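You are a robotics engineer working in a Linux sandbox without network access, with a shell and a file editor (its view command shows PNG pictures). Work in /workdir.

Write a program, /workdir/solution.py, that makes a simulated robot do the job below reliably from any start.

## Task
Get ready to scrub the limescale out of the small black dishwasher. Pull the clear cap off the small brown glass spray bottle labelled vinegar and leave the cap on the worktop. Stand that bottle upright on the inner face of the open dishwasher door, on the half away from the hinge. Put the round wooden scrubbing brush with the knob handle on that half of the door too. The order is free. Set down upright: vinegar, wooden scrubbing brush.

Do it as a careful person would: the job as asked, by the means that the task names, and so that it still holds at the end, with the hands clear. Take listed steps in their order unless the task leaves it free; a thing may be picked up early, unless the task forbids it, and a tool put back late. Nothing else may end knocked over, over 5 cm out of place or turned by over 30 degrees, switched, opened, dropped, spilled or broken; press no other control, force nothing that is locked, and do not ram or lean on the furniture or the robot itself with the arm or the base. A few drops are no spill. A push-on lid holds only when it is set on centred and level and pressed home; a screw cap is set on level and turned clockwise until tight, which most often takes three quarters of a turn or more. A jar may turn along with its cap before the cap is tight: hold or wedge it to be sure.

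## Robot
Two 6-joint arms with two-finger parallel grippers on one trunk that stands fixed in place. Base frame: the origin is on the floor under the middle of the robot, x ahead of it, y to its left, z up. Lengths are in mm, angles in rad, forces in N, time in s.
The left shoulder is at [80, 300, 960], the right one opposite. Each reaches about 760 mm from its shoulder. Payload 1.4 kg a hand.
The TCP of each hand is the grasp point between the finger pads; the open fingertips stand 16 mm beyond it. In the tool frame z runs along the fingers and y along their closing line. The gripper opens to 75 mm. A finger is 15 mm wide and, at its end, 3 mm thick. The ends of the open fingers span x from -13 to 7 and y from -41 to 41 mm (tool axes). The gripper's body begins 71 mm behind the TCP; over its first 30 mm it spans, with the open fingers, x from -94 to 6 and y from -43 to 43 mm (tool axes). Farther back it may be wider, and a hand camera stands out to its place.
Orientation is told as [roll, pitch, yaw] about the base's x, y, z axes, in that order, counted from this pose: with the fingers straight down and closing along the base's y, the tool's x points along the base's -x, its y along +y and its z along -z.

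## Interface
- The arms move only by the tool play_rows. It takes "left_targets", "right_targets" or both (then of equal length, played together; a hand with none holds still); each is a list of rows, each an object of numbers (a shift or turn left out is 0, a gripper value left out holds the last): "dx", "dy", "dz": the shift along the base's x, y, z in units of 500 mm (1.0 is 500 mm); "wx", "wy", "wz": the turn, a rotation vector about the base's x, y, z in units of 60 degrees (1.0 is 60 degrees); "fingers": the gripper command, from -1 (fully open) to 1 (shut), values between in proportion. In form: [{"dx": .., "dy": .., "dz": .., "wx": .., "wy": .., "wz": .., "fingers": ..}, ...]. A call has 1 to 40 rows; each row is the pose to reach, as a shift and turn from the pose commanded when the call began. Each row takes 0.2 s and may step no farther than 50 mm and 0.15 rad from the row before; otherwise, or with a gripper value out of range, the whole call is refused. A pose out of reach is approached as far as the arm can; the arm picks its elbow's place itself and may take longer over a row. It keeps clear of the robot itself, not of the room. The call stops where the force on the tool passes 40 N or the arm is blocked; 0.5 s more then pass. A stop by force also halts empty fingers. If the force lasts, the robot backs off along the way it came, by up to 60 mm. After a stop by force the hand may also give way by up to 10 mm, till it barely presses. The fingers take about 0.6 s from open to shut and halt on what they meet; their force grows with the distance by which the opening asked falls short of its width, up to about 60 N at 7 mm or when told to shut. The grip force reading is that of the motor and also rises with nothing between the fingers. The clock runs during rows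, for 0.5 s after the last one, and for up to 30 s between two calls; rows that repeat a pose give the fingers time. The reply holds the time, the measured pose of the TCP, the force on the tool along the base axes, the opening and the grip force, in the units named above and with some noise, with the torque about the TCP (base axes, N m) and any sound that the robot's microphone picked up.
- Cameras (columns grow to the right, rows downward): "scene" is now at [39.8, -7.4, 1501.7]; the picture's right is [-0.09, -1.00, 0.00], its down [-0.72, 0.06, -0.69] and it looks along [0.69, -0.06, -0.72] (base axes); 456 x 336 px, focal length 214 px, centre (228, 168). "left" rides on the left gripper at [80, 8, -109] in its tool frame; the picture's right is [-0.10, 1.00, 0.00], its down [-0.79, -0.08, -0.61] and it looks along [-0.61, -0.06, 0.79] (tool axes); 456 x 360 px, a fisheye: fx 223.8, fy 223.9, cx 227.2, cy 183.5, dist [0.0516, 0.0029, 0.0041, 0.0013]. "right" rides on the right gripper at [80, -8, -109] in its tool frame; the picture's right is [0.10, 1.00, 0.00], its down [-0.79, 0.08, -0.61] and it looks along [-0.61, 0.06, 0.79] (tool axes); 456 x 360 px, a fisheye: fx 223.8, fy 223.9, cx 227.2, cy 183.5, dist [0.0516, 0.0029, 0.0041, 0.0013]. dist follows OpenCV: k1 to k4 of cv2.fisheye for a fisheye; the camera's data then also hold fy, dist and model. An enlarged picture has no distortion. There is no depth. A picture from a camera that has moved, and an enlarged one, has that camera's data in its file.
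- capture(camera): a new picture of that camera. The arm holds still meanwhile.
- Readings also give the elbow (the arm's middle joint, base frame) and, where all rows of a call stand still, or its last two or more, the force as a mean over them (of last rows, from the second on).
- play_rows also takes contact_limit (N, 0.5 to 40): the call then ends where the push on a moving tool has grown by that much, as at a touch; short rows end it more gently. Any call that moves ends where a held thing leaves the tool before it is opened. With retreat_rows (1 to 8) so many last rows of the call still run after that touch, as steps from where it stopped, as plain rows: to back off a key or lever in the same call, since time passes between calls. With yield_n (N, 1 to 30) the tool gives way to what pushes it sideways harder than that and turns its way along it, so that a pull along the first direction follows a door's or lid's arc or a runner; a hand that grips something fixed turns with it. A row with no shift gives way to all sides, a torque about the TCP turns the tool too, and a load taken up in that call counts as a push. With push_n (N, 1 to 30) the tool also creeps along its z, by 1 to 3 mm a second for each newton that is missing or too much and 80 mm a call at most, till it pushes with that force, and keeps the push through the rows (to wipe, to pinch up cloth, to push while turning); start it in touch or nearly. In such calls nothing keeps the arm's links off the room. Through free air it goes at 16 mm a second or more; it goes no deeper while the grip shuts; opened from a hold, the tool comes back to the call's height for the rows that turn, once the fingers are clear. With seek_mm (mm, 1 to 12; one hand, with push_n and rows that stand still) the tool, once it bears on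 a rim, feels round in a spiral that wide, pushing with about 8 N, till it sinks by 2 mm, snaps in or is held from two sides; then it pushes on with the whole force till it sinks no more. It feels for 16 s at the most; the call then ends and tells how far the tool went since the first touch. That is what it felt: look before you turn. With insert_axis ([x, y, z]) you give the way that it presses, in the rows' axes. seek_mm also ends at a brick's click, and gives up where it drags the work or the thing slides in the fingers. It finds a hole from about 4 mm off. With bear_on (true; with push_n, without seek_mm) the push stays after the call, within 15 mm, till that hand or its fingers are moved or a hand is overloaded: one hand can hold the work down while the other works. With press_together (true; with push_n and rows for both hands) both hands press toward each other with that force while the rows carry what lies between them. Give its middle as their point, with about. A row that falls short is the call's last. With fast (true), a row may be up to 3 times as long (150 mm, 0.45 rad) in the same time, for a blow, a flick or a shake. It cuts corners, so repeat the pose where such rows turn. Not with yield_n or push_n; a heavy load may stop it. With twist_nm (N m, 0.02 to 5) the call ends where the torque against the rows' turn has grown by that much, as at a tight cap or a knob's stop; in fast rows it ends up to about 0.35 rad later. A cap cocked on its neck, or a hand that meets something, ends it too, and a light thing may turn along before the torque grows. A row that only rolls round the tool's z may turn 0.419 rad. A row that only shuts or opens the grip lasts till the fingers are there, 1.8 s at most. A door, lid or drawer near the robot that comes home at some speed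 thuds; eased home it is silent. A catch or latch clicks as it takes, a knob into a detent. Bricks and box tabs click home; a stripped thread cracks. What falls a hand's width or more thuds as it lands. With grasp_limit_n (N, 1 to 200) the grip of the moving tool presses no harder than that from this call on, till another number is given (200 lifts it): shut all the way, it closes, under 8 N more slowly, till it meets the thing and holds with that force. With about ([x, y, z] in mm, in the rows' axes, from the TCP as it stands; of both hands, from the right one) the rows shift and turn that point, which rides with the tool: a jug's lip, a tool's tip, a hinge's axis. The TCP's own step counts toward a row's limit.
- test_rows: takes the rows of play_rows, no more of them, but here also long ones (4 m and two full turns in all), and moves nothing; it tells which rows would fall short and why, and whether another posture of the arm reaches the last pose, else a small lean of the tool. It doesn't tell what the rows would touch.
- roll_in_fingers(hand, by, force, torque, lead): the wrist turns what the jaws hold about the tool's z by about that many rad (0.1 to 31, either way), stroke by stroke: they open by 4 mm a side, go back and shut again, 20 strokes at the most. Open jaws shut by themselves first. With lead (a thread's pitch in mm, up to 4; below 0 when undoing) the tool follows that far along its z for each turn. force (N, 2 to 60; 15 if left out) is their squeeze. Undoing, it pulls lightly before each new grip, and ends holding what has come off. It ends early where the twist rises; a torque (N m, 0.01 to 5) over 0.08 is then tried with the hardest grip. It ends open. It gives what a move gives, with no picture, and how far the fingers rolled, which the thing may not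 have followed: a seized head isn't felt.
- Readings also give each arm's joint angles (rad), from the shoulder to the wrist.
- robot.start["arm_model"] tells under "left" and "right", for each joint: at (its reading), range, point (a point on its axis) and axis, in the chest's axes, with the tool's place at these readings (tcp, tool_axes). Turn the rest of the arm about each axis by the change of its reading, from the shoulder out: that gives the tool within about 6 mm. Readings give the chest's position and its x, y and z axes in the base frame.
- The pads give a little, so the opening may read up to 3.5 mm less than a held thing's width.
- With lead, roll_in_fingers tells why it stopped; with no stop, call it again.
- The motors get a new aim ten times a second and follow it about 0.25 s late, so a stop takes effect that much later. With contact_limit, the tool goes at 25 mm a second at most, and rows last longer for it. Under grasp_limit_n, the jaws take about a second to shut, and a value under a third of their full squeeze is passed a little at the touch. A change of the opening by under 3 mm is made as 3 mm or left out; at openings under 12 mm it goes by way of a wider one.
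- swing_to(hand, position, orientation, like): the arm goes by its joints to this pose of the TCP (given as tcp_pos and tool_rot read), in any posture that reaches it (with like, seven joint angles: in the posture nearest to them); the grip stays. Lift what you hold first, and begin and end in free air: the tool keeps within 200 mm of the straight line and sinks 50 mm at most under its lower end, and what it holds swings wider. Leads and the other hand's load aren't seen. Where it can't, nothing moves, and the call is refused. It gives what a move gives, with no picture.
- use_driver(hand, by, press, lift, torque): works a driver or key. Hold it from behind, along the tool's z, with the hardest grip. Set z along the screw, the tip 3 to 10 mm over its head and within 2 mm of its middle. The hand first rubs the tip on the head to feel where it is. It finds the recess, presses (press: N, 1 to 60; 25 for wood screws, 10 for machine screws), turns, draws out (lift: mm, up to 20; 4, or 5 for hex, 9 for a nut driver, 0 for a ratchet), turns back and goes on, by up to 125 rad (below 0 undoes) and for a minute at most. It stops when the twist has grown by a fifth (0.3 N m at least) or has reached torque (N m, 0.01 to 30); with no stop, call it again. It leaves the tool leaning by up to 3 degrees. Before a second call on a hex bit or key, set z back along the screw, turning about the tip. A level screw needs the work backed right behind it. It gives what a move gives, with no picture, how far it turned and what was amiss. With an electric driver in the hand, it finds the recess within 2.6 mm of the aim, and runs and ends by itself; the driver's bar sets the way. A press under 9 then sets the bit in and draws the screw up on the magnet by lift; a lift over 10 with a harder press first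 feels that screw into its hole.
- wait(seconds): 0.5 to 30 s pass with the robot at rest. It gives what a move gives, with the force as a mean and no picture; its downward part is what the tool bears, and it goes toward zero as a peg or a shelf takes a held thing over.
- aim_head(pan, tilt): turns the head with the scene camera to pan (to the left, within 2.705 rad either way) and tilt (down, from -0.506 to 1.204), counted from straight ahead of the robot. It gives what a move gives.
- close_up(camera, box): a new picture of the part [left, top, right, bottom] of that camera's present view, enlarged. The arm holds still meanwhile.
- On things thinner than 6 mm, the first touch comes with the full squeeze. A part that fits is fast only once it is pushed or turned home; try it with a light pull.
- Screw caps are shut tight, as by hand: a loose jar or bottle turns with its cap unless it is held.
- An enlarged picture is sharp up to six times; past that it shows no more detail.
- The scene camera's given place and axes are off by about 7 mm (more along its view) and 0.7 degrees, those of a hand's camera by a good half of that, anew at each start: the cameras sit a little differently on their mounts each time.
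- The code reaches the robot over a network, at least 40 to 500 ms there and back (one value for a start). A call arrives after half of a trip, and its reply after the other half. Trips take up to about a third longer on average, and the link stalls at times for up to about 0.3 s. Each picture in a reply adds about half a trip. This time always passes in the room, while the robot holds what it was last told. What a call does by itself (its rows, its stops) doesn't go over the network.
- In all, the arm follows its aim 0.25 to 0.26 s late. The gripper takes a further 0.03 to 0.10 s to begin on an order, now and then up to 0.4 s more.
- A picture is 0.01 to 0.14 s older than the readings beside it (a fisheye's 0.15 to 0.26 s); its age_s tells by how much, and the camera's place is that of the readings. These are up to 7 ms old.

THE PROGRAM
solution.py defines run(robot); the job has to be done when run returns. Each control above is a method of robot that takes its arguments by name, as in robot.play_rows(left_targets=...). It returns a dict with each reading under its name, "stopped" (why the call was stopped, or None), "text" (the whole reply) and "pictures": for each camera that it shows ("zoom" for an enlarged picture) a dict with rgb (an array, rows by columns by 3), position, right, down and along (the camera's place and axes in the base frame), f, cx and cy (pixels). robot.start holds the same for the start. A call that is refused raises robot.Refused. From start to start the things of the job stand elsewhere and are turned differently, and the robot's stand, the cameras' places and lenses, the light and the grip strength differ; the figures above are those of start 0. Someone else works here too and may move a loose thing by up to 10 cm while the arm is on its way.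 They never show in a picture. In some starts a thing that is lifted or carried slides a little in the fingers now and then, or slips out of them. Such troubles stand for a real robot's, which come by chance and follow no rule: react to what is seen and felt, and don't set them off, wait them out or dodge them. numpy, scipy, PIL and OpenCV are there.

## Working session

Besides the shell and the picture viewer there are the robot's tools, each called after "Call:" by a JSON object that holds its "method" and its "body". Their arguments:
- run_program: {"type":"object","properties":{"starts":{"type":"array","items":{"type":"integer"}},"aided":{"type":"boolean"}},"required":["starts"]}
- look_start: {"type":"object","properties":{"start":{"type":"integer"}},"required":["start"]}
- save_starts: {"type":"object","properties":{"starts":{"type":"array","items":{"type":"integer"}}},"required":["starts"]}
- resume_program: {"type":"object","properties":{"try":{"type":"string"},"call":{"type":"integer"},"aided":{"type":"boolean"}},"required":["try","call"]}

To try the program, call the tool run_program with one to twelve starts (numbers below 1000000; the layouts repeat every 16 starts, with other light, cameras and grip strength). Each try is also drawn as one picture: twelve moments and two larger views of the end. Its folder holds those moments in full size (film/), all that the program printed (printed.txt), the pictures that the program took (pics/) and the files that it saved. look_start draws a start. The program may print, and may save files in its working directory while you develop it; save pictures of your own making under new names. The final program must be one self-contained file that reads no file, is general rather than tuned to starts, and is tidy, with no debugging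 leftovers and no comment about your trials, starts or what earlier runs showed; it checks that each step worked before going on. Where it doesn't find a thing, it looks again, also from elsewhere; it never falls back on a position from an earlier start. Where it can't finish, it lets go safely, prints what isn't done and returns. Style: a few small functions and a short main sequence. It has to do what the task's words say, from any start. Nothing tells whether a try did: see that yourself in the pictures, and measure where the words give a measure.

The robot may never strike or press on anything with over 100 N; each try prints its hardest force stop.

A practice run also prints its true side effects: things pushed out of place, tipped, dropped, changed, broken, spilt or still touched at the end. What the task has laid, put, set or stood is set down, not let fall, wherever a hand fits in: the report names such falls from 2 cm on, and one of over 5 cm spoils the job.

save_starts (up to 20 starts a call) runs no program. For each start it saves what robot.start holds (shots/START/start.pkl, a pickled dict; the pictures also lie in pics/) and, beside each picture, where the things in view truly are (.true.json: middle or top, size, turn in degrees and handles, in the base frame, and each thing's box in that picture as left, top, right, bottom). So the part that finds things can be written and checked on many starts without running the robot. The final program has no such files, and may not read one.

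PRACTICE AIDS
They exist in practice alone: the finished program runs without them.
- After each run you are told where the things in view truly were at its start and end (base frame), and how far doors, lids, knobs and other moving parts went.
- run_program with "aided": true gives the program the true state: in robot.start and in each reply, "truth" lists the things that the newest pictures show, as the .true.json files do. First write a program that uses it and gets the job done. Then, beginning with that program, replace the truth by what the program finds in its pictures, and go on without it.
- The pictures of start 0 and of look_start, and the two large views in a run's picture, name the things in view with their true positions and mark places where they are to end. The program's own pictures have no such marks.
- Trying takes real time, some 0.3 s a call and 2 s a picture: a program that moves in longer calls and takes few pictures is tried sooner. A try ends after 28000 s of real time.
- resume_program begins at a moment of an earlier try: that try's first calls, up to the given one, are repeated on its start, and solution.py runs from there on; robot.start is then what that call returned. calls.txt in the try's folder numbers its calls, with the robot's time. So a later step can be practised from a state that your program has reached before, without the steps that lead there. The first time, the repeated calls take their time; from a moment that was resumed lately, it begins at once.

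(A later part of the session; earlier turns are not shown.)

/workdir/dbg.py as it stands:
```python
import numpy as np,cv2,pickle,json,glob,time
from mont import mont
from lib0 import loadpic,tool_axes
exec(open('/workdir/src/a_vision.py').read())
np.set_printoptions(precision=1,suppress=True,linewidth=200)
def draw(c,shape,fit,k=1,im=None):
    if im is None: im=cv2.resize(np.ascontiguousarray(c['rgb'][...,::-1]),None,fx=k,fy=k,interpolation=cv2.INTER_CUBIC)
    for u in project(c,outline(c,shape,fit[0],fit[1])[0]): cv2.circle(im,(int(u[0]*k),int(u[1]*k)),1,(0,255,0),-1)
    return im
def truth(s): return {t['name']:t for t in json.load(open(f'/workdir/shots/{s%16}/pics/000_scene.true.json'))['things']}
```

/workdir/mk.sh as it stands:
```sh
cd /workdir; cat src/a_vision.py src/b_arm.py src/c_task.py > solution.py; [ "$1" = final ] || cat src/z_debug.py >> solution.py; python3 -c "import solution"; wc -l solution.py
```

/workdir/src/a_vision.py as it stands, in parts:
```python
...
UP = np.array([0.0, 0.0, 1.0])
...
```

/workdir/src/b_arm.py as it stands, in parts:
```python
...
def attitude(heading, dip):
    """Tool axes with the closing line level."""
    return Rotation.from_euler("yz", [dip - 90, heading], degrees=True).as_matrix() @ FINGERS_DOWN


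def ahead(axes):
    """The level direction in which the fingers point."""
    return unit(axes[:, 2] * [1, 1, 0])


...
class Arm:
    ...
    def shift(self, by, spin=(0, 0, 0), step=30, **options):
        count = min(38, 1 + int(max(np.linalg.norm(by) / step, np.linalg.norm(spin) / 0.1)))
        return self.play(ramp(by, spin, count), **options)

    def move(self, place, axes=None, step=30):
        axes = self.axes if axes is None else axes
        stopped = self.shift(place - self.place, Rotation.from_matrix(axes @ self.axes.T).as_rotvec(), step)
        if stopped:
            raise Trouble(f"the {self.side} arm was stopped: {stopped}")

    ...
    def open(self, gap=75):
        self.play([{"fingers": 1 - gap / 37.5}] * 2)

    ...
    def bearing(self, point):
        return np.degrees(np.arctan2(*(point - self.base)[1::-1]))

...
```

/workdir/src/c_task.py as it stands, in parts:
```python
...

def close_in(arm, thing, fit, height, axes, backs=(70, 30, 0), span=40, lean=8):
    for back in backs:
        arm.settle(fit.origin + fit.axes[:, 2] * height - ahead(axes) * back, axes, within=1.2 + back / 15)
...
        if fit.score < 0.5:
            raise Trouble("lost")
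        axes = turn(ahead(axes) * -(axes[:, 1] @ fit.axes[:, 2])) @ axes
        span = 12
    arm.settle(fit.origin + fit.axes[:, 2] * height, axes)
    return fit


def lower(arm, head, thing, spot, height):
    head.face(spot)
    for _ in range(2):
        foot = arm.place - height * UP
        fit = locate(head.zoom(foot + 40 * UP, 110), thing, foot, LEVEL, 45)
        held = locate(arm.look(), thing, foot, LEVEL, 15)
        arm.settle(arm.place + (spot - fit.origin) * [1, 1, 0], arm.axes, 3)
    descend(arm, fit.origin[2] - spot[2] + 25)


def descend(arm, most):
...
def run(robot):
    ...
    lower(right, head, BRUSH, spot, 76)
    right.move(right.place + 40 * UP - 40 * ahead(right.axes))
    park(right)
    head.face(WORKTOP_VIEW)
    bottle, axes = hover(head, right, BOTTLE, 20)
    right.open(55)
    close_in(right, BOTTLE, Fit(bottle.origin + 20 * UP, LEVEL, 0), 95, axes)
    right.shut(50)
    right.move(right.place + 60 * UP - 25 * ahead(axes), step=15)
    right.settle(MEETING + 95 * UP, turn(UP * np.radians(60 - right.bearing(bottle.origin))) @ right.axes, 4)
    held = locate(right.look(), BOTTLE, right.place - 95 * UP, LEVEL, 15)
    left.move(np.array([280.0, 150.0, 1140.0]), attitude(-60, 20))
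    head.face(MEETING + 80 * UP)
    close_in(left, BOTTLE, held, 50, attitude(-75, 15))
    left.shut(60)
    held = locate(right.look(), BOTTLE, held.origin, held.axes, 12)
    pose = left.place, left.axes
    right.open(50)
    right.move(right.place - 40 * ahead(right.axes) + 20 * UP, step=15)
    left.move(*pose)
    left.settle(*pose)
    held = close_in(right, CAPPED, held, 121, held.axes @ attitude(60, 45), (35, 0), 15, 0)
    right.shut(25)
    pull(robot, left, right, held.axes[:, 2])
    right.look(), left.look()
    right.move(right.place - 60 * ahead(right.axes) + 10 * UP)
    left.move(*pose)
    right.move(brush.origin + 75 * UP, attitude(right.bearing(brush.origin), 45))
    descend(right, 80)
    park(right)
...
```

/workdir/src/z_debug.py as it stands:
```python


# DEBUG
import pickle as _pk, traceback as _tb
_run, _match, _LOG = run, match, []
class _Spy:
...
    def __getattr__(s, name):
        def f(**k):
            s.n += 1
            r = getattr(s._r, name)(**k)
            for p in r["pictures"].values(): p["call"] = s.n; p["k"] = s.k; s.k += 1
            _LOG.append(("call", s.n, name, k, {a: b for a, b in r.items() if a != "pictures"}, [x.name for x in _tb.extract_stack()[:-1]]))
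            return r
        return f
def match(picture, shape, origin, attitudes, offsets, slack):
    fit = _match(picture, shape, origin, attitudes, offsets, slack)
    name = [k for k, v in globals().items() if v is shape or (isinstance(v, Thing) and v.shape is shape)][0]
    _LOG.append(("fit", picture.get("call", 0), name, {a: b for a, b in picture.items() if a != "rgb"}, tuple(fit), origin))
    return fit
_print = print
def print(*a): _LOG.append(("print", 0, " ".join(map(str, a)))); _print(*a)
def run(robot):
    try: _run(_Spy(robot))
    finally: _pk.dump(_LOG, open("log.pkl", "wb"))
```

View /workdir/tmp/m.png

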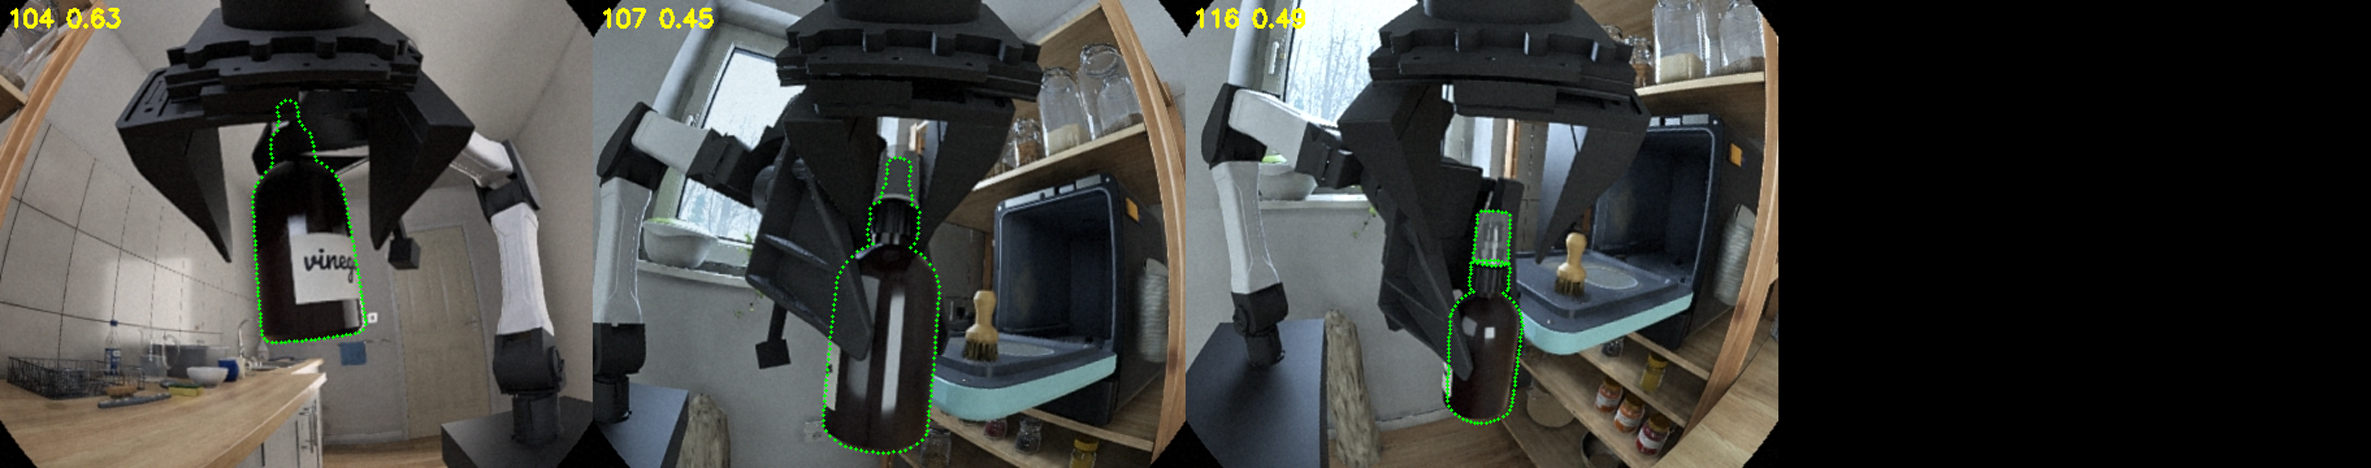

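```bash
cd /workdir; python3 - <<'E'
s=open('src/c_task.py').read()
s=s.replace('span=40, lean=8):','span=40, lean=8, least=0.5):').replace('fit.score < 0.5','fit.score < least')
s=s.replace('(35, 0), 15, 0)','(35, 0), 15, 0, 0.3)').replace('50, attitude(-75, 15))','50, attitude(-75, 15), least=0.4)')
s=s.replace('''    right.move(right.place + 60 * UP - 25 * ahead(axes), step=15)
''','''    axes = right.axes
    right.shift(70 * UP - 5 * ahead(axes), -0.08 * axes[:, 1], step=15)
''').replace('right.bearing(bottle.origin))) @ right.axes','right.bearing(bottle.origin))) @ axes')
s=s.replace('''    for _ in range(2):
        foot''','''    for _ in range(1):
        foot''').replace('''    descend(arm, fit.origin[2] - spot[2] + 25)''','''    arm.shift(-UP * max(0, fit.origin[2] - spot[2] - 30), step=10)
    descend(arm, 90)''')
open('src/c_task.py','w').write(s)
s=open('src/z_debug.py').read()
s=s.replace('''    finally:''','''    except Trouble as e: print("TROUBLE", e)
    finally:''')
open('src/z_debug.py','w').write(s)
E
sh mk.sh
```

```text
506 solution.py
```

Call:
{"method": "run_program", "body": {"starts": [0,1,10], "aided": true}}

```text
start 0: the program ran to its end; ended at 216 s after 186 calls; force stops 0; side effects: none; picture: runs/008_start0/film.png
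truly, at the start (base frame, mm): vinegar mister middle [757.0, -175.0, 915.0], turned -176.0 degrees; open dishwasher door top [555.0, 201.0, 1008.0], turned 0.0 degrees; wooden scrubbing brush middle [600.0, -200.0, 907.0], turned 0.0 degrees; dishwasher door middle [631.0, 200.0, 987.0], turned to 89.0 degrees (shut 0.0, open 89.0); vinegar mister cap middle [757.0, -175.0, 978.0], turned -176.0 degrees
truly, at the end (base frame, mm): vinegar mister middle [537.0, 241.0, 1064.0], turned -51.0 degrees; open dishwasher door top [555.0, 201.0, 1008.0], turned 0.0 degrees; wooden scrubbing brush middle [540.0, 129.0, 1055.0], turned 30.0 degrees
truly, parts that move: dishwasher door turns from 0 (shut) to 89 (open) degrees: 89 at the start, 89 to 89 on the way, 89 at the end; vinegar mister button slides from 0 (shut) to 4 (open) mm: -0 at the start, -0 to -0 on the way, -0 at the end; top kitchen unit drawer slides from 0 (shut) to 655 (open) mm: 0 at the start, 0 to 0 on the way, 0 at the end; start key slides from 0 (shut) to 2 (open) mm: -0 at the start, -0 to -0 on the way, -0 at the end; power key slides from 0 (shut) to 2 (open) mm: -0 at the start, -0 to -0 on the way, -0 at the end; second kitchen unit drawer slides from 0 (shut) to 655 (open) mm: 0 at the start, 0 to 0 on the way, 0 at the end; sign slider slides from 0 (shut) to 58 (open) mm: 0 at the start, 0 to 0 on the way, 0 at the end; tub light button slides from 0 (shut) to 2 (open) mm: -0 at the start, -0 to -0 on the way, -0 at the end

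start 1: the program ran to its end; ended at 254 s after 190 calls; force stops 0; side effects: none; picture: runs/008_start1/film.png
truly, at the start (base frame, mm): vinegar mister middle [651.0, -243.0, 915.0], turned 86.0 degrees; open dishwasher door top [555.0, 251.0, 1008.0], turned 0.0 degrees; wooden scrubbing brush middle [600.0, -150.0, 907.0], turned 0.0 degrees; vinegar mister cap middle [651.0, -243.0, 978.0], turned 86.0 degrees; vinegar mister button middle [651.0, -243.0, 981.0], slid to -0.0 (shut 0.0, open 4.0); dishwasher door middle [631.0, 250.0, 987.0], turned to 89.0 degrees (shut 0.0, open 89.0)
truly, at the end (base frame, mm): vinegar mister middle [531.0, 293.0, 1064.0], turned -147.0 degrees; open dishwasher door top [555.0, 251.0, 1008.0], turned 0.0 degrees; wooden scrubbing brush middle [571.0, 190.0, 1055.0], turned 36.0 degrees; vinegar mister cap middle [533.0, 293.0, 1126.0], turned -145.0 degrees; dishwasher door middle [631.0, 251.0, 987.0], turned to 89.0 degrees (shut 0.0, open 89.0)
truly, parts that move: vinegar mister button slides from 0 (shut) to 4 (open) mm: -0 at the start, -0 to -0 on the way, -0 at the end; dishwasher door turns from 0 (shut) to 89 (open) degrees: 89 at the start, 89 to 89 on the way, 89 at the end; top kitchen unit drawer slides from 0 (shut) to 655 (open) mm: 0 at the start, 0 to 0 on the way, 0 at the end; start key slides from 0 (shut) to 2 (open) mm: -0 at the start, -0 to -0 on the way, -0 at the end; power key slides from 0 (shut) to 2 (open) mm: -0 at the start, -0 to -0 on the way, -0 at the end; second kitchen unit drawer slides from 0 (shut) to 655 (open) mm: 0 at the start, 0 to 0 on the way, 0 at the end; sign slider slides from 0 (shut) to 58 (open) mm: 0 at the start, 0 to 0 on the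 way, 0 at the end; tub light button slides from 0 (shut) to 2 (open) mm: -0 at the start, -0 to -0 on the way, -0 at the end

start 10: the program ran to its end; ended at 145 s after 110 calls; force stops 0; side effects: mister is still touched; picture: runs/008_start10/film.png
truly, at the start (base frame, mm): vinegar mister middle [756.0, -61.0, 915.0], turned -134.0 degrees; open dishwasher door top [455.0, 301.0, 1008.0], turned 0.0 degrees; wooden scrubbing brush middle [500.0, -100.0, 907.0], turned 0.0 degrees; dishwasher door middle [531.0, 300.0, 987.0], turned to 89.0 degrees (shut 0.0, open 89.0); top kitchen unit drawer middle [723.0, -275.0, 733.0], slid to 0.0 (shut 0.0, open 655.0); spray arm middle [745.0, -420.0, 868.0], turned 84.0 degrees; second kitchen unit drawer middle [723.0, -275.0, 600.0], slid to 0.0 (shut 0.0, open 655.0); nail brush middle [815.0, -430.0, 877.0], turned 88.0 degrees; vinegar mister cap middle [756.0, -61.0, 978.0], turned -134.0 degrees; vinegar mister button middle [756.0, -61.0, 981.0], slid to -0.0 (shut 0.0, open 4.0)
truly, at the end (base frame, mm): vinegar mister middle [323.0, -20.0, 1056.0], turned -96.0 degrees; open dishwasher door top [455.0, 301.0, 1008.0], turned 0.0 degrees; wooden scrubbing brush middle [429.0, 241.0, 1055.0], turned 33.0 degrees; vinegar mister button middle [325.0, -22.0, 1122.0], slid to -0.0 (shut 0.0, open 4.0); vinegar mister cap middle [325.0, -22.0, 1118.0], turned -96.0 degrees; dishwasher door middle [531.0, 301.0, 987.0], turned to 89.0 degrees (shut 0.0, open 89.0)
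truly, parts that move: dishwasher door turns from 0 (shut) to 89 (open) degrees: 89 at the start, 89 to 89 on the way, 89 at the end; top kitchen unit drawer slides from 0 (shut) to 655 (open) mm: 0 at the start, 0 to 0 on the way, 0 at the end; second kitchen unit drawer slides from 0 (shut) to 655 (open) mm: 0 at the start, 0 to 0 on the way, 0 at the end; vinegar mister button slides from 0 (shut) to 4 (open) mm: -0 at the start, -0 to -0 on the way, -0 at the end; start key slides from 0 (shut) to 2 (open) mm: -0 at the start, -0 to -0 on the way, -0 at the end; power key slides from 0 (shut) to 2 (open) mm: -0 at the start, -0 to -0 on the way, -0 at the end; sign slider slides from 0 (shut) to 58 (open) mm: 0 at the start, 0 to 0 on the way, 0 at the end; tub light button slides from 0 (shut) to 2 (open) mm: -0 at the start, -0 to -0 on the way, -0 at the end
TROUBLE lost
```

```bash
cd /workdir; for r in 008 009 010; do python3 show.py $r c 60 300 | grep -B1 -A1 ' pull' | cut -c1-190 | awk 'NR<3||NR%2==0||/run/'; done
```

```text
Traceback (most recent call last):
  File "/workdir/show.py", line 11, in <module>
    d=rundir(sys.argv[1]); mode=sys.argv[2]; lo,hi=(int(sys.argv[3]),int(sys.argv[4])) if len(sys.argv)>3 else (0,9999)
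  File "/workdir/show.py", line 4, in rundir
    def rundir(a): return sorted(glob.glob(f'/workdir/runs/{a}*'))[-1]
                          ~~~~~~~~~~~~~~~~~~~~~~~~~~~~~~~~~~~~~~~~^^^^
IndexError: list index out of range
Traceback (most recent call last):
  File "/workdir/show.py", line 11, in <module>
    d=rundir(sys.argv[1]); mode=sys.argv[2]; lo,hi=(int(sys.argv[3]),int(sys.argv[4])) if len(sys.argv)>3 else (0,9999)
  File "/workdir/show.py", line 4, in rundir
    def rundir(a): return sorted(glob.glob(f'/workdir/runs/{a}*'))[-1]
                          ~~~~~~~~~~~~~~~~~~~~~~~~~~~~~~~~~~~~~~~~^^^^
IndexError: list index out of range
```

```bash
cd /workdir && cat src/a_vision.py
```

```text
"""Uncap the vinegar mister and stand it and the scrubbing brush on the open dishwasher door.

Things are found by fitting their known outlines to the edges in a picture: roughly with the
head camera, then with a hand's camera relative to its own fingers. The right hand fetches both
things. The left hand takes the bottle over, holds it while the right pulls the cap, and sets it
down. Lengths are in mm; headings and dips (fingers below the horizontal) are in degrees.
"""
from collections import namedtuple

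import cv2
import numpy as np
from scipy.optimize import least_squares
from scipy.spatial.distance import cdist
from scipy.spatial.transform import Rotation

UP = np.array([0.0, 0.0, 1.0])
LEVEL = np.eye(3)
FINGERS_DOWN = np.diag([-1.0, 1.0, -1.0])
WORKTOP_Z, DOOR_Z = 860.0, 1008.0

Fit = namedtuple("Fit", "origin axes score")


class Trouble(Exception):
    """A step did not work."""


# ---------------------------------------------------------------- geometry and outlines

def unit(v):
    return v / np.linalg.norm(v, axis=-1, keepdims=True)


def turn(vector):
    return Rotation.from_rotvec(vector).as_matrix()


def grid(spans, steps):
    """All offsets within +-spans, at the given steps."""
    ticks = [np.arange(-(span // step), span // step + 1) * step for span, step in zip(spans, steps)]
    return np.stack(np.meshgrid(*ticks, indexing="ij"), -1).reshape(-1, 3).astype(float)


def silhouette(profile, eye):
    """Points and tangents of the outline of a turned solid [(radius, height)], seen from eye."""
    angle = np.linspace(0, 2 * np.pi, 48, endpoint=False)
    rays = np.array([np.c_[r * np.cos(angle), r * np.sin(angle), 0 * angle + h] for r, h in profile]) - eye
    view = unit(rays[[0, -1]].mean((0, 1)))
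    side = unit(np.cross(view, UP))
    plane = np.array([side, np.cross(side, view)])
    depth = rays @ view
    scale = 8 * depth.mean()
    flat = rays @ plane.T / depth[..., None] * scale
    corner = flat.min((0, 1)) - 2
    pixels = np.round(flat - corner).astype(np.int32)
    mask = np.zeros(pixels.max((0, 1))[::-1] + 3, np.uint8)
    for rings in zip(pixels, pixels[1:]):
        cv2.fillConvexPoly(mask, cv2.convexHull(np.vstack(rings)), 1)
    line = cv2.findContours(mask, cv2.RETR_EXTERNAL, cv2.CHAIN_APPROX_NONE)[0][0][:, 0] + corner
    tangents = (np.roll(line, -6, 0) - np.roll(line, 6, 0))[::20] @ plane
    depths = depth.ravel()[cdist(line[::20], flat.reshape(-1, 2)).argmin(1)]
    return eye + (view + line[::20] @ plane / scale) * depths[:, None], unit(tangents)


def turned(*profiles):
    """The shape (eye -> outline) of turned solids on one axis."""
    return lambda eye: [np.vstack(part) for part in zip(*(silhouette(p, eye) for p in profiles))]


def wire(step, *lines):
    """The shape (eye -> outline) of fixed polylines."""
    rows = []
    for line in map(np.array, lines):
        for a, b in zip(line, line[1:]):
            count = max(1, round(np.linalg.norm(b - a) / step))
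            rows += [(a + (b - a) * (i + 0.5) / count, unit(b - a)) for i in range(count)]
    return lambda eye: np.array(rows).swapaxes(0, 1)


def rounded(x, y, half_x, half_y, radius):
    """A level rounded rectangle."""
    line = [(x + sx * (half_x - radius) + radius * np.cos(a), y + sy * (half_y - radius) + radius * np.sin(a), 0)
            for k, (sx, sy) in enumerate([(1, 1), (-1, 1), (-1, -1), (1, -1)])
            for a in np.linspace(k, k + 1, 7) * np.pi / 2]
    return line + line[:1]


FINGER = np.array([(5.7, 59.5, -45.4), (6.2, 48.7, -19.8), (5.9, 45.2, -10.6), (6.4, 40, 16),
                   (5.7, 37.6, 16), (-4.9, 37.7, 16.7), (-17.9, 37.7, 2.7), (-38.9, 39.1, -21.1)])
OPEN_FINGERS = wire(2.5, FINGER, FINGER * [1, -1, 1])
# The door's edge and window, about the middle of the flat part of its outer half.
DOOR = wire(10, rounded(76, 0, 189, 166, 50), rounded(125, -30, 60, 60, 48))

BOTTLE_PROFILE = [(20, 0), (22.5, 3), (22.5, 66), (20.5, 73), (15.5, 79.5), (8.8, 83.5), (8.8, 87.3),
                  (11.5, 87.3), (11.5, 102), (7.3, 104), (7.3, 111.5), (5.7, 112), (5.7, 127)]
CAP_PROFILE = [(10.6, 104), (10.2, 106), (9.4, 131), (8, 133)]
BRUSH_PROFILE = [(21, 24), (22.5, 27.5), (22, 37), (10.7, 48), (10.2, 61), (15.3, 81.5), (12, 91.5), (7, 94)]

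Thing = namedtuple("Thing", "name shape height")
BOTTLE = Thing("bottle", turned(BOTTLE_PROFILE), 133)
CAPPED = Thing("capped bottle", turned(BOTTLE_PROFILE[:9], CAP_PROFILE, CAP_PROFILE), 133)
BRUSH = Thing("brush", turned(BRUSH_PROFILE), 94)
CAP = Thing("cap", turned([(r, h - 104) for r, h in CAP_PROFILE]), 29)


# ---------------------------------------------------------------- fitting outlines to pictures

def camera_axes(picture):
    return np.c_[picture["right"], picture["down"], picture["along"]]


def project(picture, points):
    local = (points - picture["position"]) @ camera_axes(picture)
    if "dist" in picture:
        off_axis = np.linalg.norm(local[..., :2], axis=-1) + 1e-9
        angle = np.arctan2(off_axis, local[..., 2])
        scale = angle * np.polyval([*picture["dist"][::-1], 1], angle ** 2) / off_axis
    else:
        scale = 1 / local[..., 2]
    focal = [picture["f"], picture.get("fy", picture["f"])]
    return local[..., :2] * scale[..., None] * focal + [picture["cx"], picture["cy"]]


def sample(image, pixels, border=cv2.BORDER_CONSTANT):
    return cv2.remap(image, np.float32(pixels - 0.5), None, cv2.INTER_LINEAR, borderMode=border)


def colours(picture, blur):
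    lab = cv2.cvtColor(np.float32(picture["rgb"]) / 255, cv2.COLOR_RGB2Lab)
    return cv2.GaussianBlur(lab * np.float32([1, 1.5, 1.5]), (0, 0), blur)


def edge_field(picture, blur):
    """Each pixel's edge direction as a doubled angle, of length near 1 on a clear edge."""
    lab = colours(picture, blur)
    gx, gy = (cv2.Sobel(lab, cv2.CV_32F, *order, scale=blur / 8) for order in ((1, 0), (0, 1)))
    xx, yy, xy = ((a * b).sum(2) for a, b in ((gx, gx), (gy, gy), (gx, gy)))
    return np.dstack([xx - yy, 2 * xy]) / (xx + yy + 1)[..., None]


def outline(picture, shape, origin, axes):
    """A placed shape's outline points, and their normals in the picture."""
    points, tangents = shape((picture["position"] - origin) @ axes)
    points = origin + points @ axes.T
    along = unit(project(picture, points + tangents @ axes.T) - project(picture, points))
    return points, along[:, ::-1] * [1, -1]


def agreement(picture, field, shape, origin, axes, offsets):
    """How well the outline lies on the picture's edges (up to 1) at each offset."""
    points, normals = outline(picture, shape, origin, axes)
    doubled = np.c_[normals[:, 0] ** 2 - normals[:, 1] ** 2, 2 * normals.prod(1)]
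    return np.concatenate([np.einsum("ijk,jk->i", sample(field, project(picture, points + part[:, None])), doubled)
                           for part in np.array_split(offsets, len(offsets) // 1000 + 1)]) / len(points)


def refine(picture, shape, origin, axes, slack):
    """Pull the outline onto the nearest edges; slack is the play in x, y, z (mm) and about them (rad)."""
    lab, total = colours(picture, 0.7), np.zeros(6)
    for width in (5, 4, 3, 2, 2):
        points, normals = outline(picture, shape, origin, axes)
        across = np.arange(-width, width + 0.1, 0.2)
        lines = project(picture, points)[:, None] + normals[:, None] * across[:, None]
        inner, outer = (sample(lab, lines + s * normals[:, None], cv2.BORDER_REPLICATE) for s in (-0.8, 0.8))
        contrast = np.linalg.norm(outer - inner, axis=-1) * np.exp(-0.3 * (across / width) ** 2)
        edges = lines[np.arange(len(lines)), contrast.argmax(1)]
        weight = np.minimum(contrast.max(1) / 6, 1) * ((edges > 2) & (edges + 2 < lab.shape[1::-1])).all(1)
        middle = points.mean(0)

        def moved(x, p):
            return (p - middle) @ turn((x * slack)[3:]).T + middle + (x * slack)[:3]

        def misfit(x):
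            gap = ((project(picture, moved(x, points)) - edges) * normals).sum(1)
            return np.r_[2 * weight * gap / np.hypot(1, 2.5 * gap / width), total + x]

        x = least_squares(misfit, np.zeros(6), max_nfev=8).x
        origin, axes, total = moved(x, origin), turn((x * slack)[3:]) @ axes, total + x
    return Fit(origin, axes, agreement(picture, edge_field(picture, 1), shape, origin, axes, np.zeros((1, 3)))[0])


def match(picture, shape, origin, attitudes, offsets, slack):
    """The best fit of a shape, searched over the given attitudes and offsets from origin."""
    field, rough = edge_field(picture, 1.6), []
    for axes in attitudes:
        scores = agreement(picture, field, shape, origin, axes, offsets)
        rough.append(Fit(origin + offsets[scores.argmax()], axes, scores.max()))
    rough.sort(key=lambda fit: -fit.score)
    return max((refine(picture, shape, fit.origin, fit.axes, slack) for fit in rough[:2]), key=lambda fit: fit.score)


def locate(picture, thing, foot, axes, span, lean=8):
    """A thing's place and lean, searched within span of where it is expected."""
    ray = foot + axes[:, 2] * thing.height / 2 - picture["position"]
    view, side = unit(ray), unit(np.cross(ray, UP))
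    step = 2.5 * np.linalg.norm(ray) / picture["f"]
    offsets = grid([span] * 3, [step, step, np.linalg.norm(ray) / 25]) @ [side, np.cross(side, view), view]
    attitudes = [turn(view * angle) @ axes for angle in np.radians(np.arange(-lean, lean + 1, 4))]
    return match(picture, thing.shape, foot, attitudes, offsets, [10, 10, 10, 0.005 * lean, 0.005 * lean, 0])
```

```bash
cd /workdir && cat src/b_arm.py src/c_task.py src/z_debug.py mk.sh show.py
```

```text
# ---------------------------------------------------------------- the head and the arms

class Head:
    """The scene camera."""

    def __init__(self, robot):
        self.robot, self.view = robot, robot.start["pictures"]["scene"]

    def face(self, point):
        x, y, z = point - self.view["position"]
        self.robot.aim_head(pan=float(np.arctan2(y, x)), tilt=float(min(np.arctan2(-z, np.hypot(x, y)), 1.2)))
        self.view = self.robot.capture(camera="scene")["pictures"]["scene"]

    def zoom(self, point, radius):
        """A close-up of what lies within radius of point."""
        size = np.array(self.view["rgb"].shape[1::-1])
        half = size / size[1] * radius * self.view["f"] / ((point - self.view["position"]) @ self.view["along"])
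        half = np.clip(half, size / 12, size / 2)
        middle = np.clip(project(self.view, point), half, size - half)
        box = [int(v) for v in np.r_[middle - half, middle + half]]
        return self.robot.close_up(camera="scene", box=box)["pictures"]["zoom"]


def attitude(heading, dip):
    """Tool axes with the closing line level."""
    return Rotation.from_euler("yz", [dip - 90, heading], degrees=True).as_matrix() @ FINGERS_DOWN


def ahead(axes):
    """The level direction in which the fingers point."""
    return unit(axes[:, 2] * [1, 1, 0])


def between(axes, other):
    return Rotation.from_matrix(other @ axes.T).as_rotvec()


def ramp(shift, spin, count):
    """Rows that make this shift and turn in count even steps, then rest."""
    whole = np.r_[np.divide(shift, 500), np.divide(spin, np.pi / 3)]
    return [dict(zip(("dx", "dy", "dz", "wx", "wy", "wz"), (whole * share).tolist()))
            for share in [*np.arange(1, count + 1) / count, 1]]


JOINT_STIFFNESS = np.array([80, 80, 80, 80, 10, 10, 10])  # N m per rad


class Arm:
    """One arm with its gripper and camera. Its moves are reckoned from where it is read to be."""

    def __init__(self, robot, side):
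        self.robot, self.side = robot, side
        self.model = {key: np.array(value) for key, value in robot.start["arm_model"][side].items()}
        self.base = self.model["point"][0] + robot.start["chest position"]
        self.mount_error = np.zeros(3)
        self.note(robot.start)

    def note(self, reply):
        self.place = np.array(reply[self.side + "_tcp_pos"])
        self.axes = Rotation.from_euler("xyz", reply[self.side + "_tool_rot"]).as_matrix() @ FINGERS_DOWN
        self.gap = reply[self.side + "_finger_gap"]
        self.joints = np.array(reply[self.side + "_joint angles"])

    def chain(self, joints):
        """For these joint angles: the tool's place and axes, and each joint's lever to the tool and axis."""
        spin, shift, points, axes = LEVEL, np.zeros(3), [], []
        for point, axis, angle in zip(self.model["point"], self.model["axis"], joints - self.model["at"]):
            points.append(spin @ point + shift)
            axes.append(spin @ axis)
            spin = spin @ turn(axis * angle)
            shift = points[-1] - spin @ point
        place = spin @ self.model["tcp"] + shift
        return place, spin @ self.model["tool_axes"].T, place - points, np.array(axes)

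    def strained(self, joints, force):
        """The pose to command so that the soft joints, held at these angles, exert just this force."""
        levers, axes = self.chain(joints)[2:]
        return self.chain(joints + np.cross(axes, levers / 1000) @ force / JOINT_STIFFNESS)[:2]

    def play(self, rows, **options):
        reply = self.robot.play_rows(**{self.side + "_targets": rows}, **options)
        self.note(reply)
        return reply["stopped"]

    def shift(self, by, spin=(0, 0, 0), step=30, **options):
        count = min(38, 1 + int(max(np.linalg.norm(by) / step, np.linalg.norm(spin) / 0.1)))
        return self.play(ramp(by, spin, count), **options)

    def move(self, place, axes=None, step=30):
        axes = self.axes if axes is None else axes
        stopped = self.shift(place - self.place, Rotation.from_matrix(axes @ self.axes.T).as_rotvec(), step)
        if stopped:
            raise Trouble(f"the {self.side} arm was stopped: {stopped}")

    def settle(self, place, axes, within=1.2):
        """Move, and make up for the joints' sag and friction; the last bit by turning the wrist alone."""
        for _ in range(3):
            if np.linalg.norm(place - self.place) > 7 or np.linalg.norm(between(self.axes, axes)) > 0.05:
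                self.move(place, axes, step=15)
        for _ in range(6):
            lever = self.chain(self.joints)[2][4]
            spin = np.cross(lever, place - self.place) / (lever @ lever)
            if np.linalg.norm(np.cross(spin, lever)) > within:
                self.shift(np.cross(spin, lever), spin)

    def open(self, gap=75):
        self.play([{"fingers": 1 - gap / 37.5}] * 2)

    def shut(self, force):
        self.play([{"fingers": 1}] * 3, grasp_limit_n=force)

    def look(self):
        """A picture whose camera stands where it truly is relative to the fingers as read."""
        picture = self.robot.capture(camera=self.side)["pictures"][self.side]
        return dict(picture, position=picture["position"] - self.axes @ self.mount_error)

    def calibrate(self):
        """Measure the camera's mounting from the open fingers in its picture."""
        self.open()
        fit = match(self.look(), OPEN_FINGERS, self.place, [self.axes], grid([15] * 3, [1.5] * 3),
                    [5, 5, 5, 0.005, 0.005, 0.005])
        if fit.score < 0.5:
            raise Trouble(f"the {self.side} camera does not show its fingers")
        self.mount_error += (fit.origin - self.place) @ self.axes

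    def bearing(self, point):
        return np.degrees(np.arctan2(*(point - self.base)[1::-1]))

    def reaching_dip(self, point, steepest):
        """The steepest dip, up to the given one, at which the arm gets to point straight out from its base."""
        for dip in np.arange(steepest, 0, -1):
            wrist = point - attitude(self.bearing(point), dip) @ [44, 0, 240] - self.base
            if np.hypot(np.hypot(*wrist[:2]) - 20, wrist[2] - 41) < 510:
                return dip
        return 0


# ---------------------------------------------------------------- the job
WORKTOP_VIEW = np.array([640.0, -220.0, WORKTOP_Z])
MEETING = np.array([310.0, -30.0, 1020.0])


def park(arm):
    if arm.side == "right":
        arm.move(np.array([400.0, -480.0, 1130.0]), attitude(-28, 25))
    else:
        arm.move(np.array([330.0, 520.0, 1150.0]), attitude(30, 35))


def find_door(head):
    middle = np.array([530.0, 220.0, DOOR_Z])
    head.face(middle)
    return match(head.zoom(middle + [70, 0, 0], 280), DOOR, middle, [LEVEL], grid([180, 200, 0], [4, 4, 1]), [10, 10, 0, 0, 0, 0.03])


def find_on_worktop(head, thing):
    return match(head.zoom(WORKTOP_VIEW + 40 * UP, 260), thing.shape, WORKTOP_VIEW, [LEVEL], grid([240, 260, 0], [3, 3, 1]), [10, 10, 0, 0, 0, 0])


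def hover(head, right, thing, dip):
    last = np.zeros(3)
    for _ in range(4):
        fit = find_on_worktop(head, thing)
        if np.linalg.norm(fit.origin - last) < 10:
            return fit, axes
        last = fit.origin
        axes = attitude(right.bearing(last), right.reaching_dip(last + 120 * UP, dip))
        right.move(last + 235 * UP - 90 * ahead(axes), axes)


def close_in(arm, thing, fit, height, axes, backs=(70, 30, 0), span=40, lean=8, least=0.5):
    for back in backs:
        arm.settle(fit.origin + fit.axes[:, 2] * height - ahead(axes) * back, axes, within=1.2 + back / 15)
        fit = locate(arm.look(), thing, fit.origin, fit.axes, span, lean)
        if fit.score < least:
            raise Trouble("lost")
        axes = turn(ahead(axes) * -(axes[:, 1] @ fit.axes[:, 2])) @ axes
        span = 12
    arm.settle(fit.origin + fit.axes[:, 2] * height, axes)
    return fit


def lower(arm, head, thing, spot, height):
    head.face(spot)
    for _ in range(1):
        foot = arm.place - height * UP
        fit = locate(head.zoom(foot + 40 * UP, 110), thing, foot, LEVEL, 45)
        held = locate(arm.look(), thing, foot, LEVEL, 15)
        arm.settle(arm.place + (spot - fit.origin) * [1, 1, 0], arm.axes, 3)
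    arm.shift(-UP * max(0, fit.origin[2] - spot[2] - 30), step=10)
    descend(arm, 90)


def descend(arm, most):
    still = 0
    for i in range(int(most / 4)):
        z = arm.place[2]
        arm.shift(-4 * UP)
        still = still + 1 if z - arm.place[2] < 1.5 and i > 3 else 0
        if still >= 3:
            break
    arm.shift(8 * UP)
    arm.open(min(75, arm.gap + 30))
    arm.move(arm.place - 60 * ahead(arm.axes) + 20 * UP, step=15)


def pull(robot, left, right, axis):
    pulls = [(left, left.joints, -axis), (right, right.joints, axis)]
    apart = (right.place - left.place) @ axis
    for force in range(1, 34, 1):
        rows = {}
        for arm, joints, way in pulls:
            (place, axes), (next_place, next_axes) = (arm.strained(joints, way * f) for f in (force - 1, force))
            rows[arm.side + "_targets"] = ramp(next_place - place, between(axes, next_axes), 1)
        reply = robot.play_rows(**rows)
        left.note(reply), right.note(reply)
        if (right.place - left.place) @ axis - apart > 50:
            break


def run(robot):
    head, left, right = Head(robot), Arm(robot, "left"), Arm(robot, "right")
    right.move(right.place * [0, 1, 0] + [340, 0, 990])
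    park(right)
    left.move(np.array([240, left.place[1], max(left.place[2], 900)]))
    left.move(np.array([240, left.place[1], 1030]))
    park(left)
    right.calibrate()
    left.calibrate()
    door = find_door(head)
    head.face(WORKTOP_VIEW)
    brush, axes = hover(head, right, BRUSH, 18)
    spot = door.origin + door.axes @ [-15, -72, 0]
    right.open(60)
    close_in(right, BRUSH, Fit(brush.origin + 20 * UP, LEVEL, 0), 76, axes)
    right.shut(40)
    right.move(right.place * [1, 1, 0] + 1140 * UP)
    over = spot * [1, 1, 0] + 1140 * UP
    right.move(over, attitude(right.bearing(over), right.reaching_dip(over, 18)) @ axes.T @ right.axes)
    lower(right, head, BRUSH, spot, 76)
    right.move(right.place + 40 * UP - 40 * ahead(right.axes))
    park(right)
    head.face(WORKTOP_VIEW)
    bottle, axes = hover(head, right, BOTTLE, 20)
    right.open(55)
    close_in(right, BOTTLE, Fit(bottle.origin + 20 * UP, LEVEL, 0), 95, axes)
    right.shut(50)
    axes = right.axes
    right.shift(70 * UP - 5 * ahead(axes), -0.08 * axes[:, 1], step=15)
    right.settle(MEETING + 95 * UP, turn(UP * np.radians(60 - right.bearing(bottle.origin))) @ axes, 4)
    held = locate(right.look(), BOTTLE, right.place - 95 * UP, LEVEL, 15)
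    left.move(np.array([280.0, 150.0, 1140.0]), attitude(-60, 20))
    head.face(MEETING + 80 * UP)
    close_in(left, BOTTLE, held, 50, attitude(-75, 15), least=0.4)
    left.shut(60)
    held = locate(right.look(), BOTTLE, held.origin, held.axes, 12)
    pose = left.place, left.axes
    right.open(50)
    right.move(right.place - 40 * ahead(right.axes) + 20 * UP, step=15)
    left.move(*pose)
    left.settle(*pose)
    held = close_in(right, CAPPED, held, 121, held.axes @ attitude(60, 45), (35, 0), 15, 0, 0.3)
    right.shut(25)
    pull(robot, left, right, held.axes[:, 2])
    right.look(), left.look()
    right.move(right.place - 60 * ahead(right.axes) + 10 * UP)
    left.move(*pose)
    right.move(brush.origin + 75 * UP, attitude(right.bearing(brush.origin), 45))
    descend(right, 80)
    park(right)
    spot = door.origin + door.axes @ [-12, 50, 0]
    left.move(left.place * [1, 1, 0] + 1200 * UP)
    axes = turn(UP * np.radians(75)) @ pose[1]
    left.move(spot * [1, 1, 0] + 1200 * UP, axes)
    left.move(spot + 110 * UP, axes)
    lower(left, head, BOTTLE, spot, 50)
    left.move(left.place + 80 * UP - 20 * ahead(left.axes))
    park(left)
    head.face(np.array([550, 0, 950]))


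# DEBUG
import pickle as _pk, traceback as _tb
_run, _match, _LOG = run, match, []
class _Spy:
    def __init__(s, r): s._r = r; s.start = r.start; s.Refused = r.Refused; s.n = 0; s.k = 0
    def __getattr__(s, name):
        def f(**k):
            s.n += 1
            r = getattr(s._r, name)(**k)
            for p in r["pictures"].values(): p["call"] = s.n; p["k"] = s.k; s.k += 1
            _LOG.append(("call", s.n, name, k, {a: b for a, b in r.items() if a != "pictures"}, [x.name for x in _tb.extract_stack()[:-1]]))
            return r
        return f
def match(picture, shape, origin, attitudes, offsets, slack):
    fit = _match(picture, shape, origin, attitudes, offsets, slack)
    name = [k for k, v in globals().items() if v is shape or (isinstance(v, Thing) and v.shape is shape)][0]
    _LOG.append(("fit", picture.get("call", 0), name, {a: b for a, b in picture.items() if a != "rgb"}, tuple(fit), origin))
    return fit
_print = print
def print(*a): _LOG.append(("print", 0, " ".join(map(str, a)))); _print(*a)
def run(robot):
    try: _run(_Spy(robot))
    except Trouble as e: print("TROUBLE", e)
    finally: _pk.dump(_LOG, open("log.pkl", "wb"))
cd /workdir; cat src/a_vision.py src/b_arm.py src/c_task.py > solution.py; [ "$1" = final ] || cat src/z_debug.py >> solution.py; python3 -c "import solution"; wc -l solution.py
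# show.py RUN [from to] [f]: log listing ; writes tmp/m.png with fits when 'p' given
import sys
from dbg import *
def rundir(a): return sorted(glob.glob(f'/workdir/runs/{a}*'))[-1]
def tr(r):
    return {t['name']:t for t in r.get('truth',[])}
NAMES={'CAPPED':'vinegar mister','BOTTLE':'vinegar mister','BRUSH':'wooden scrubbing brush','CAP':'vinegar mister cap'}
def pic(d,e):
    c=dict(e[3]); c['rgb']=cv2.imread(sorted(f for f in glob.glob(f'{d}/pics/*.png') if '/000_' not in f)[c['k']])[...,::-1].copy(); return c
if __name__=='__main__':
    d=rundir(sys.argv[1]); mode=sys.argv[2]; lo,hi=(int(sys.argv[3]),int(sys.argv[4])) if len(sys.argv)>3 else (0,9999)
    L=pickle.load(open(d+'/log.pkl','rb')); T={}; ims=[]
    for e in L:
        if e[0]=='call': T.update(tr(e[4])); n=e[1]
        if not lo<=n<=hi: continue
        if e[0]=='print': print('   PRINT',n,e[2])
        if e[0]=='call' and 'c' in mode and e[2] in('play_rows','wait'):
            r=e[4]; s=f"{e[1]} {[x for x in e[5] if x not in ('play','shift','move')][-1][:7]}"
            for h in ('left','right'):
                if h+'_targets' in e[3] or e[2]=='wait':
                    row=e[3].get(h+'_targets',[{}])[-1]
                    f=lambda v,p=1:','.join(f'{x:.{p}f}' for x in v)
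                    s+=f" {h[0].upper()} d{f([row.get(k,0)*500 for k in ('dx','dy','dz')],0)} p{f(r[h+'_tcp_pos'])} r{f(np.degrees(r[h+'_tool_rot']))} F{f(r.get(h+'_mean force',r[h+'_ft_force']))} g{r[h+'_finger_gap']}"
            print(s,r['stopped'] or '',*[k[:30]+str(v)[:70] for k,v in r.items() if 'reach' in k or 'sound' in k or 'hear' in k])
        if e[0]=='fit':
            o,ax,sc=e[4]; t=T.get(NAMES.get(e[2]))
            if 'f' in mode: print('  FIT',e[1],e[2],'hand' if 'dist' in e[3] else 'head',o,'d',o-e[5],'lean',np.degrees(ax[:2,2]),round(sc,2),*(('true',t['centre'][:2]+t['foot_top_z'][:1],t['tilt']) if t else ()))
            if 'p' in mode:
                c=pic(d,e); sh=globals()[e[2]]; im=draw(c,getattr(sh,'shape',sh),e[4])
                if 'dist' in c: im=np.ascontiguousarray(im[::-1,::-1])
                cv2.putText(im,f'{e[1]} {sc:.2f}',(5,20),0,.6,(0,255,255),2); ims.append(im)
    if ims: mont('tmp/m.png',ims,4 if len(ims)<=12 else 6,1 if len(ims)<=12 else .7)
```

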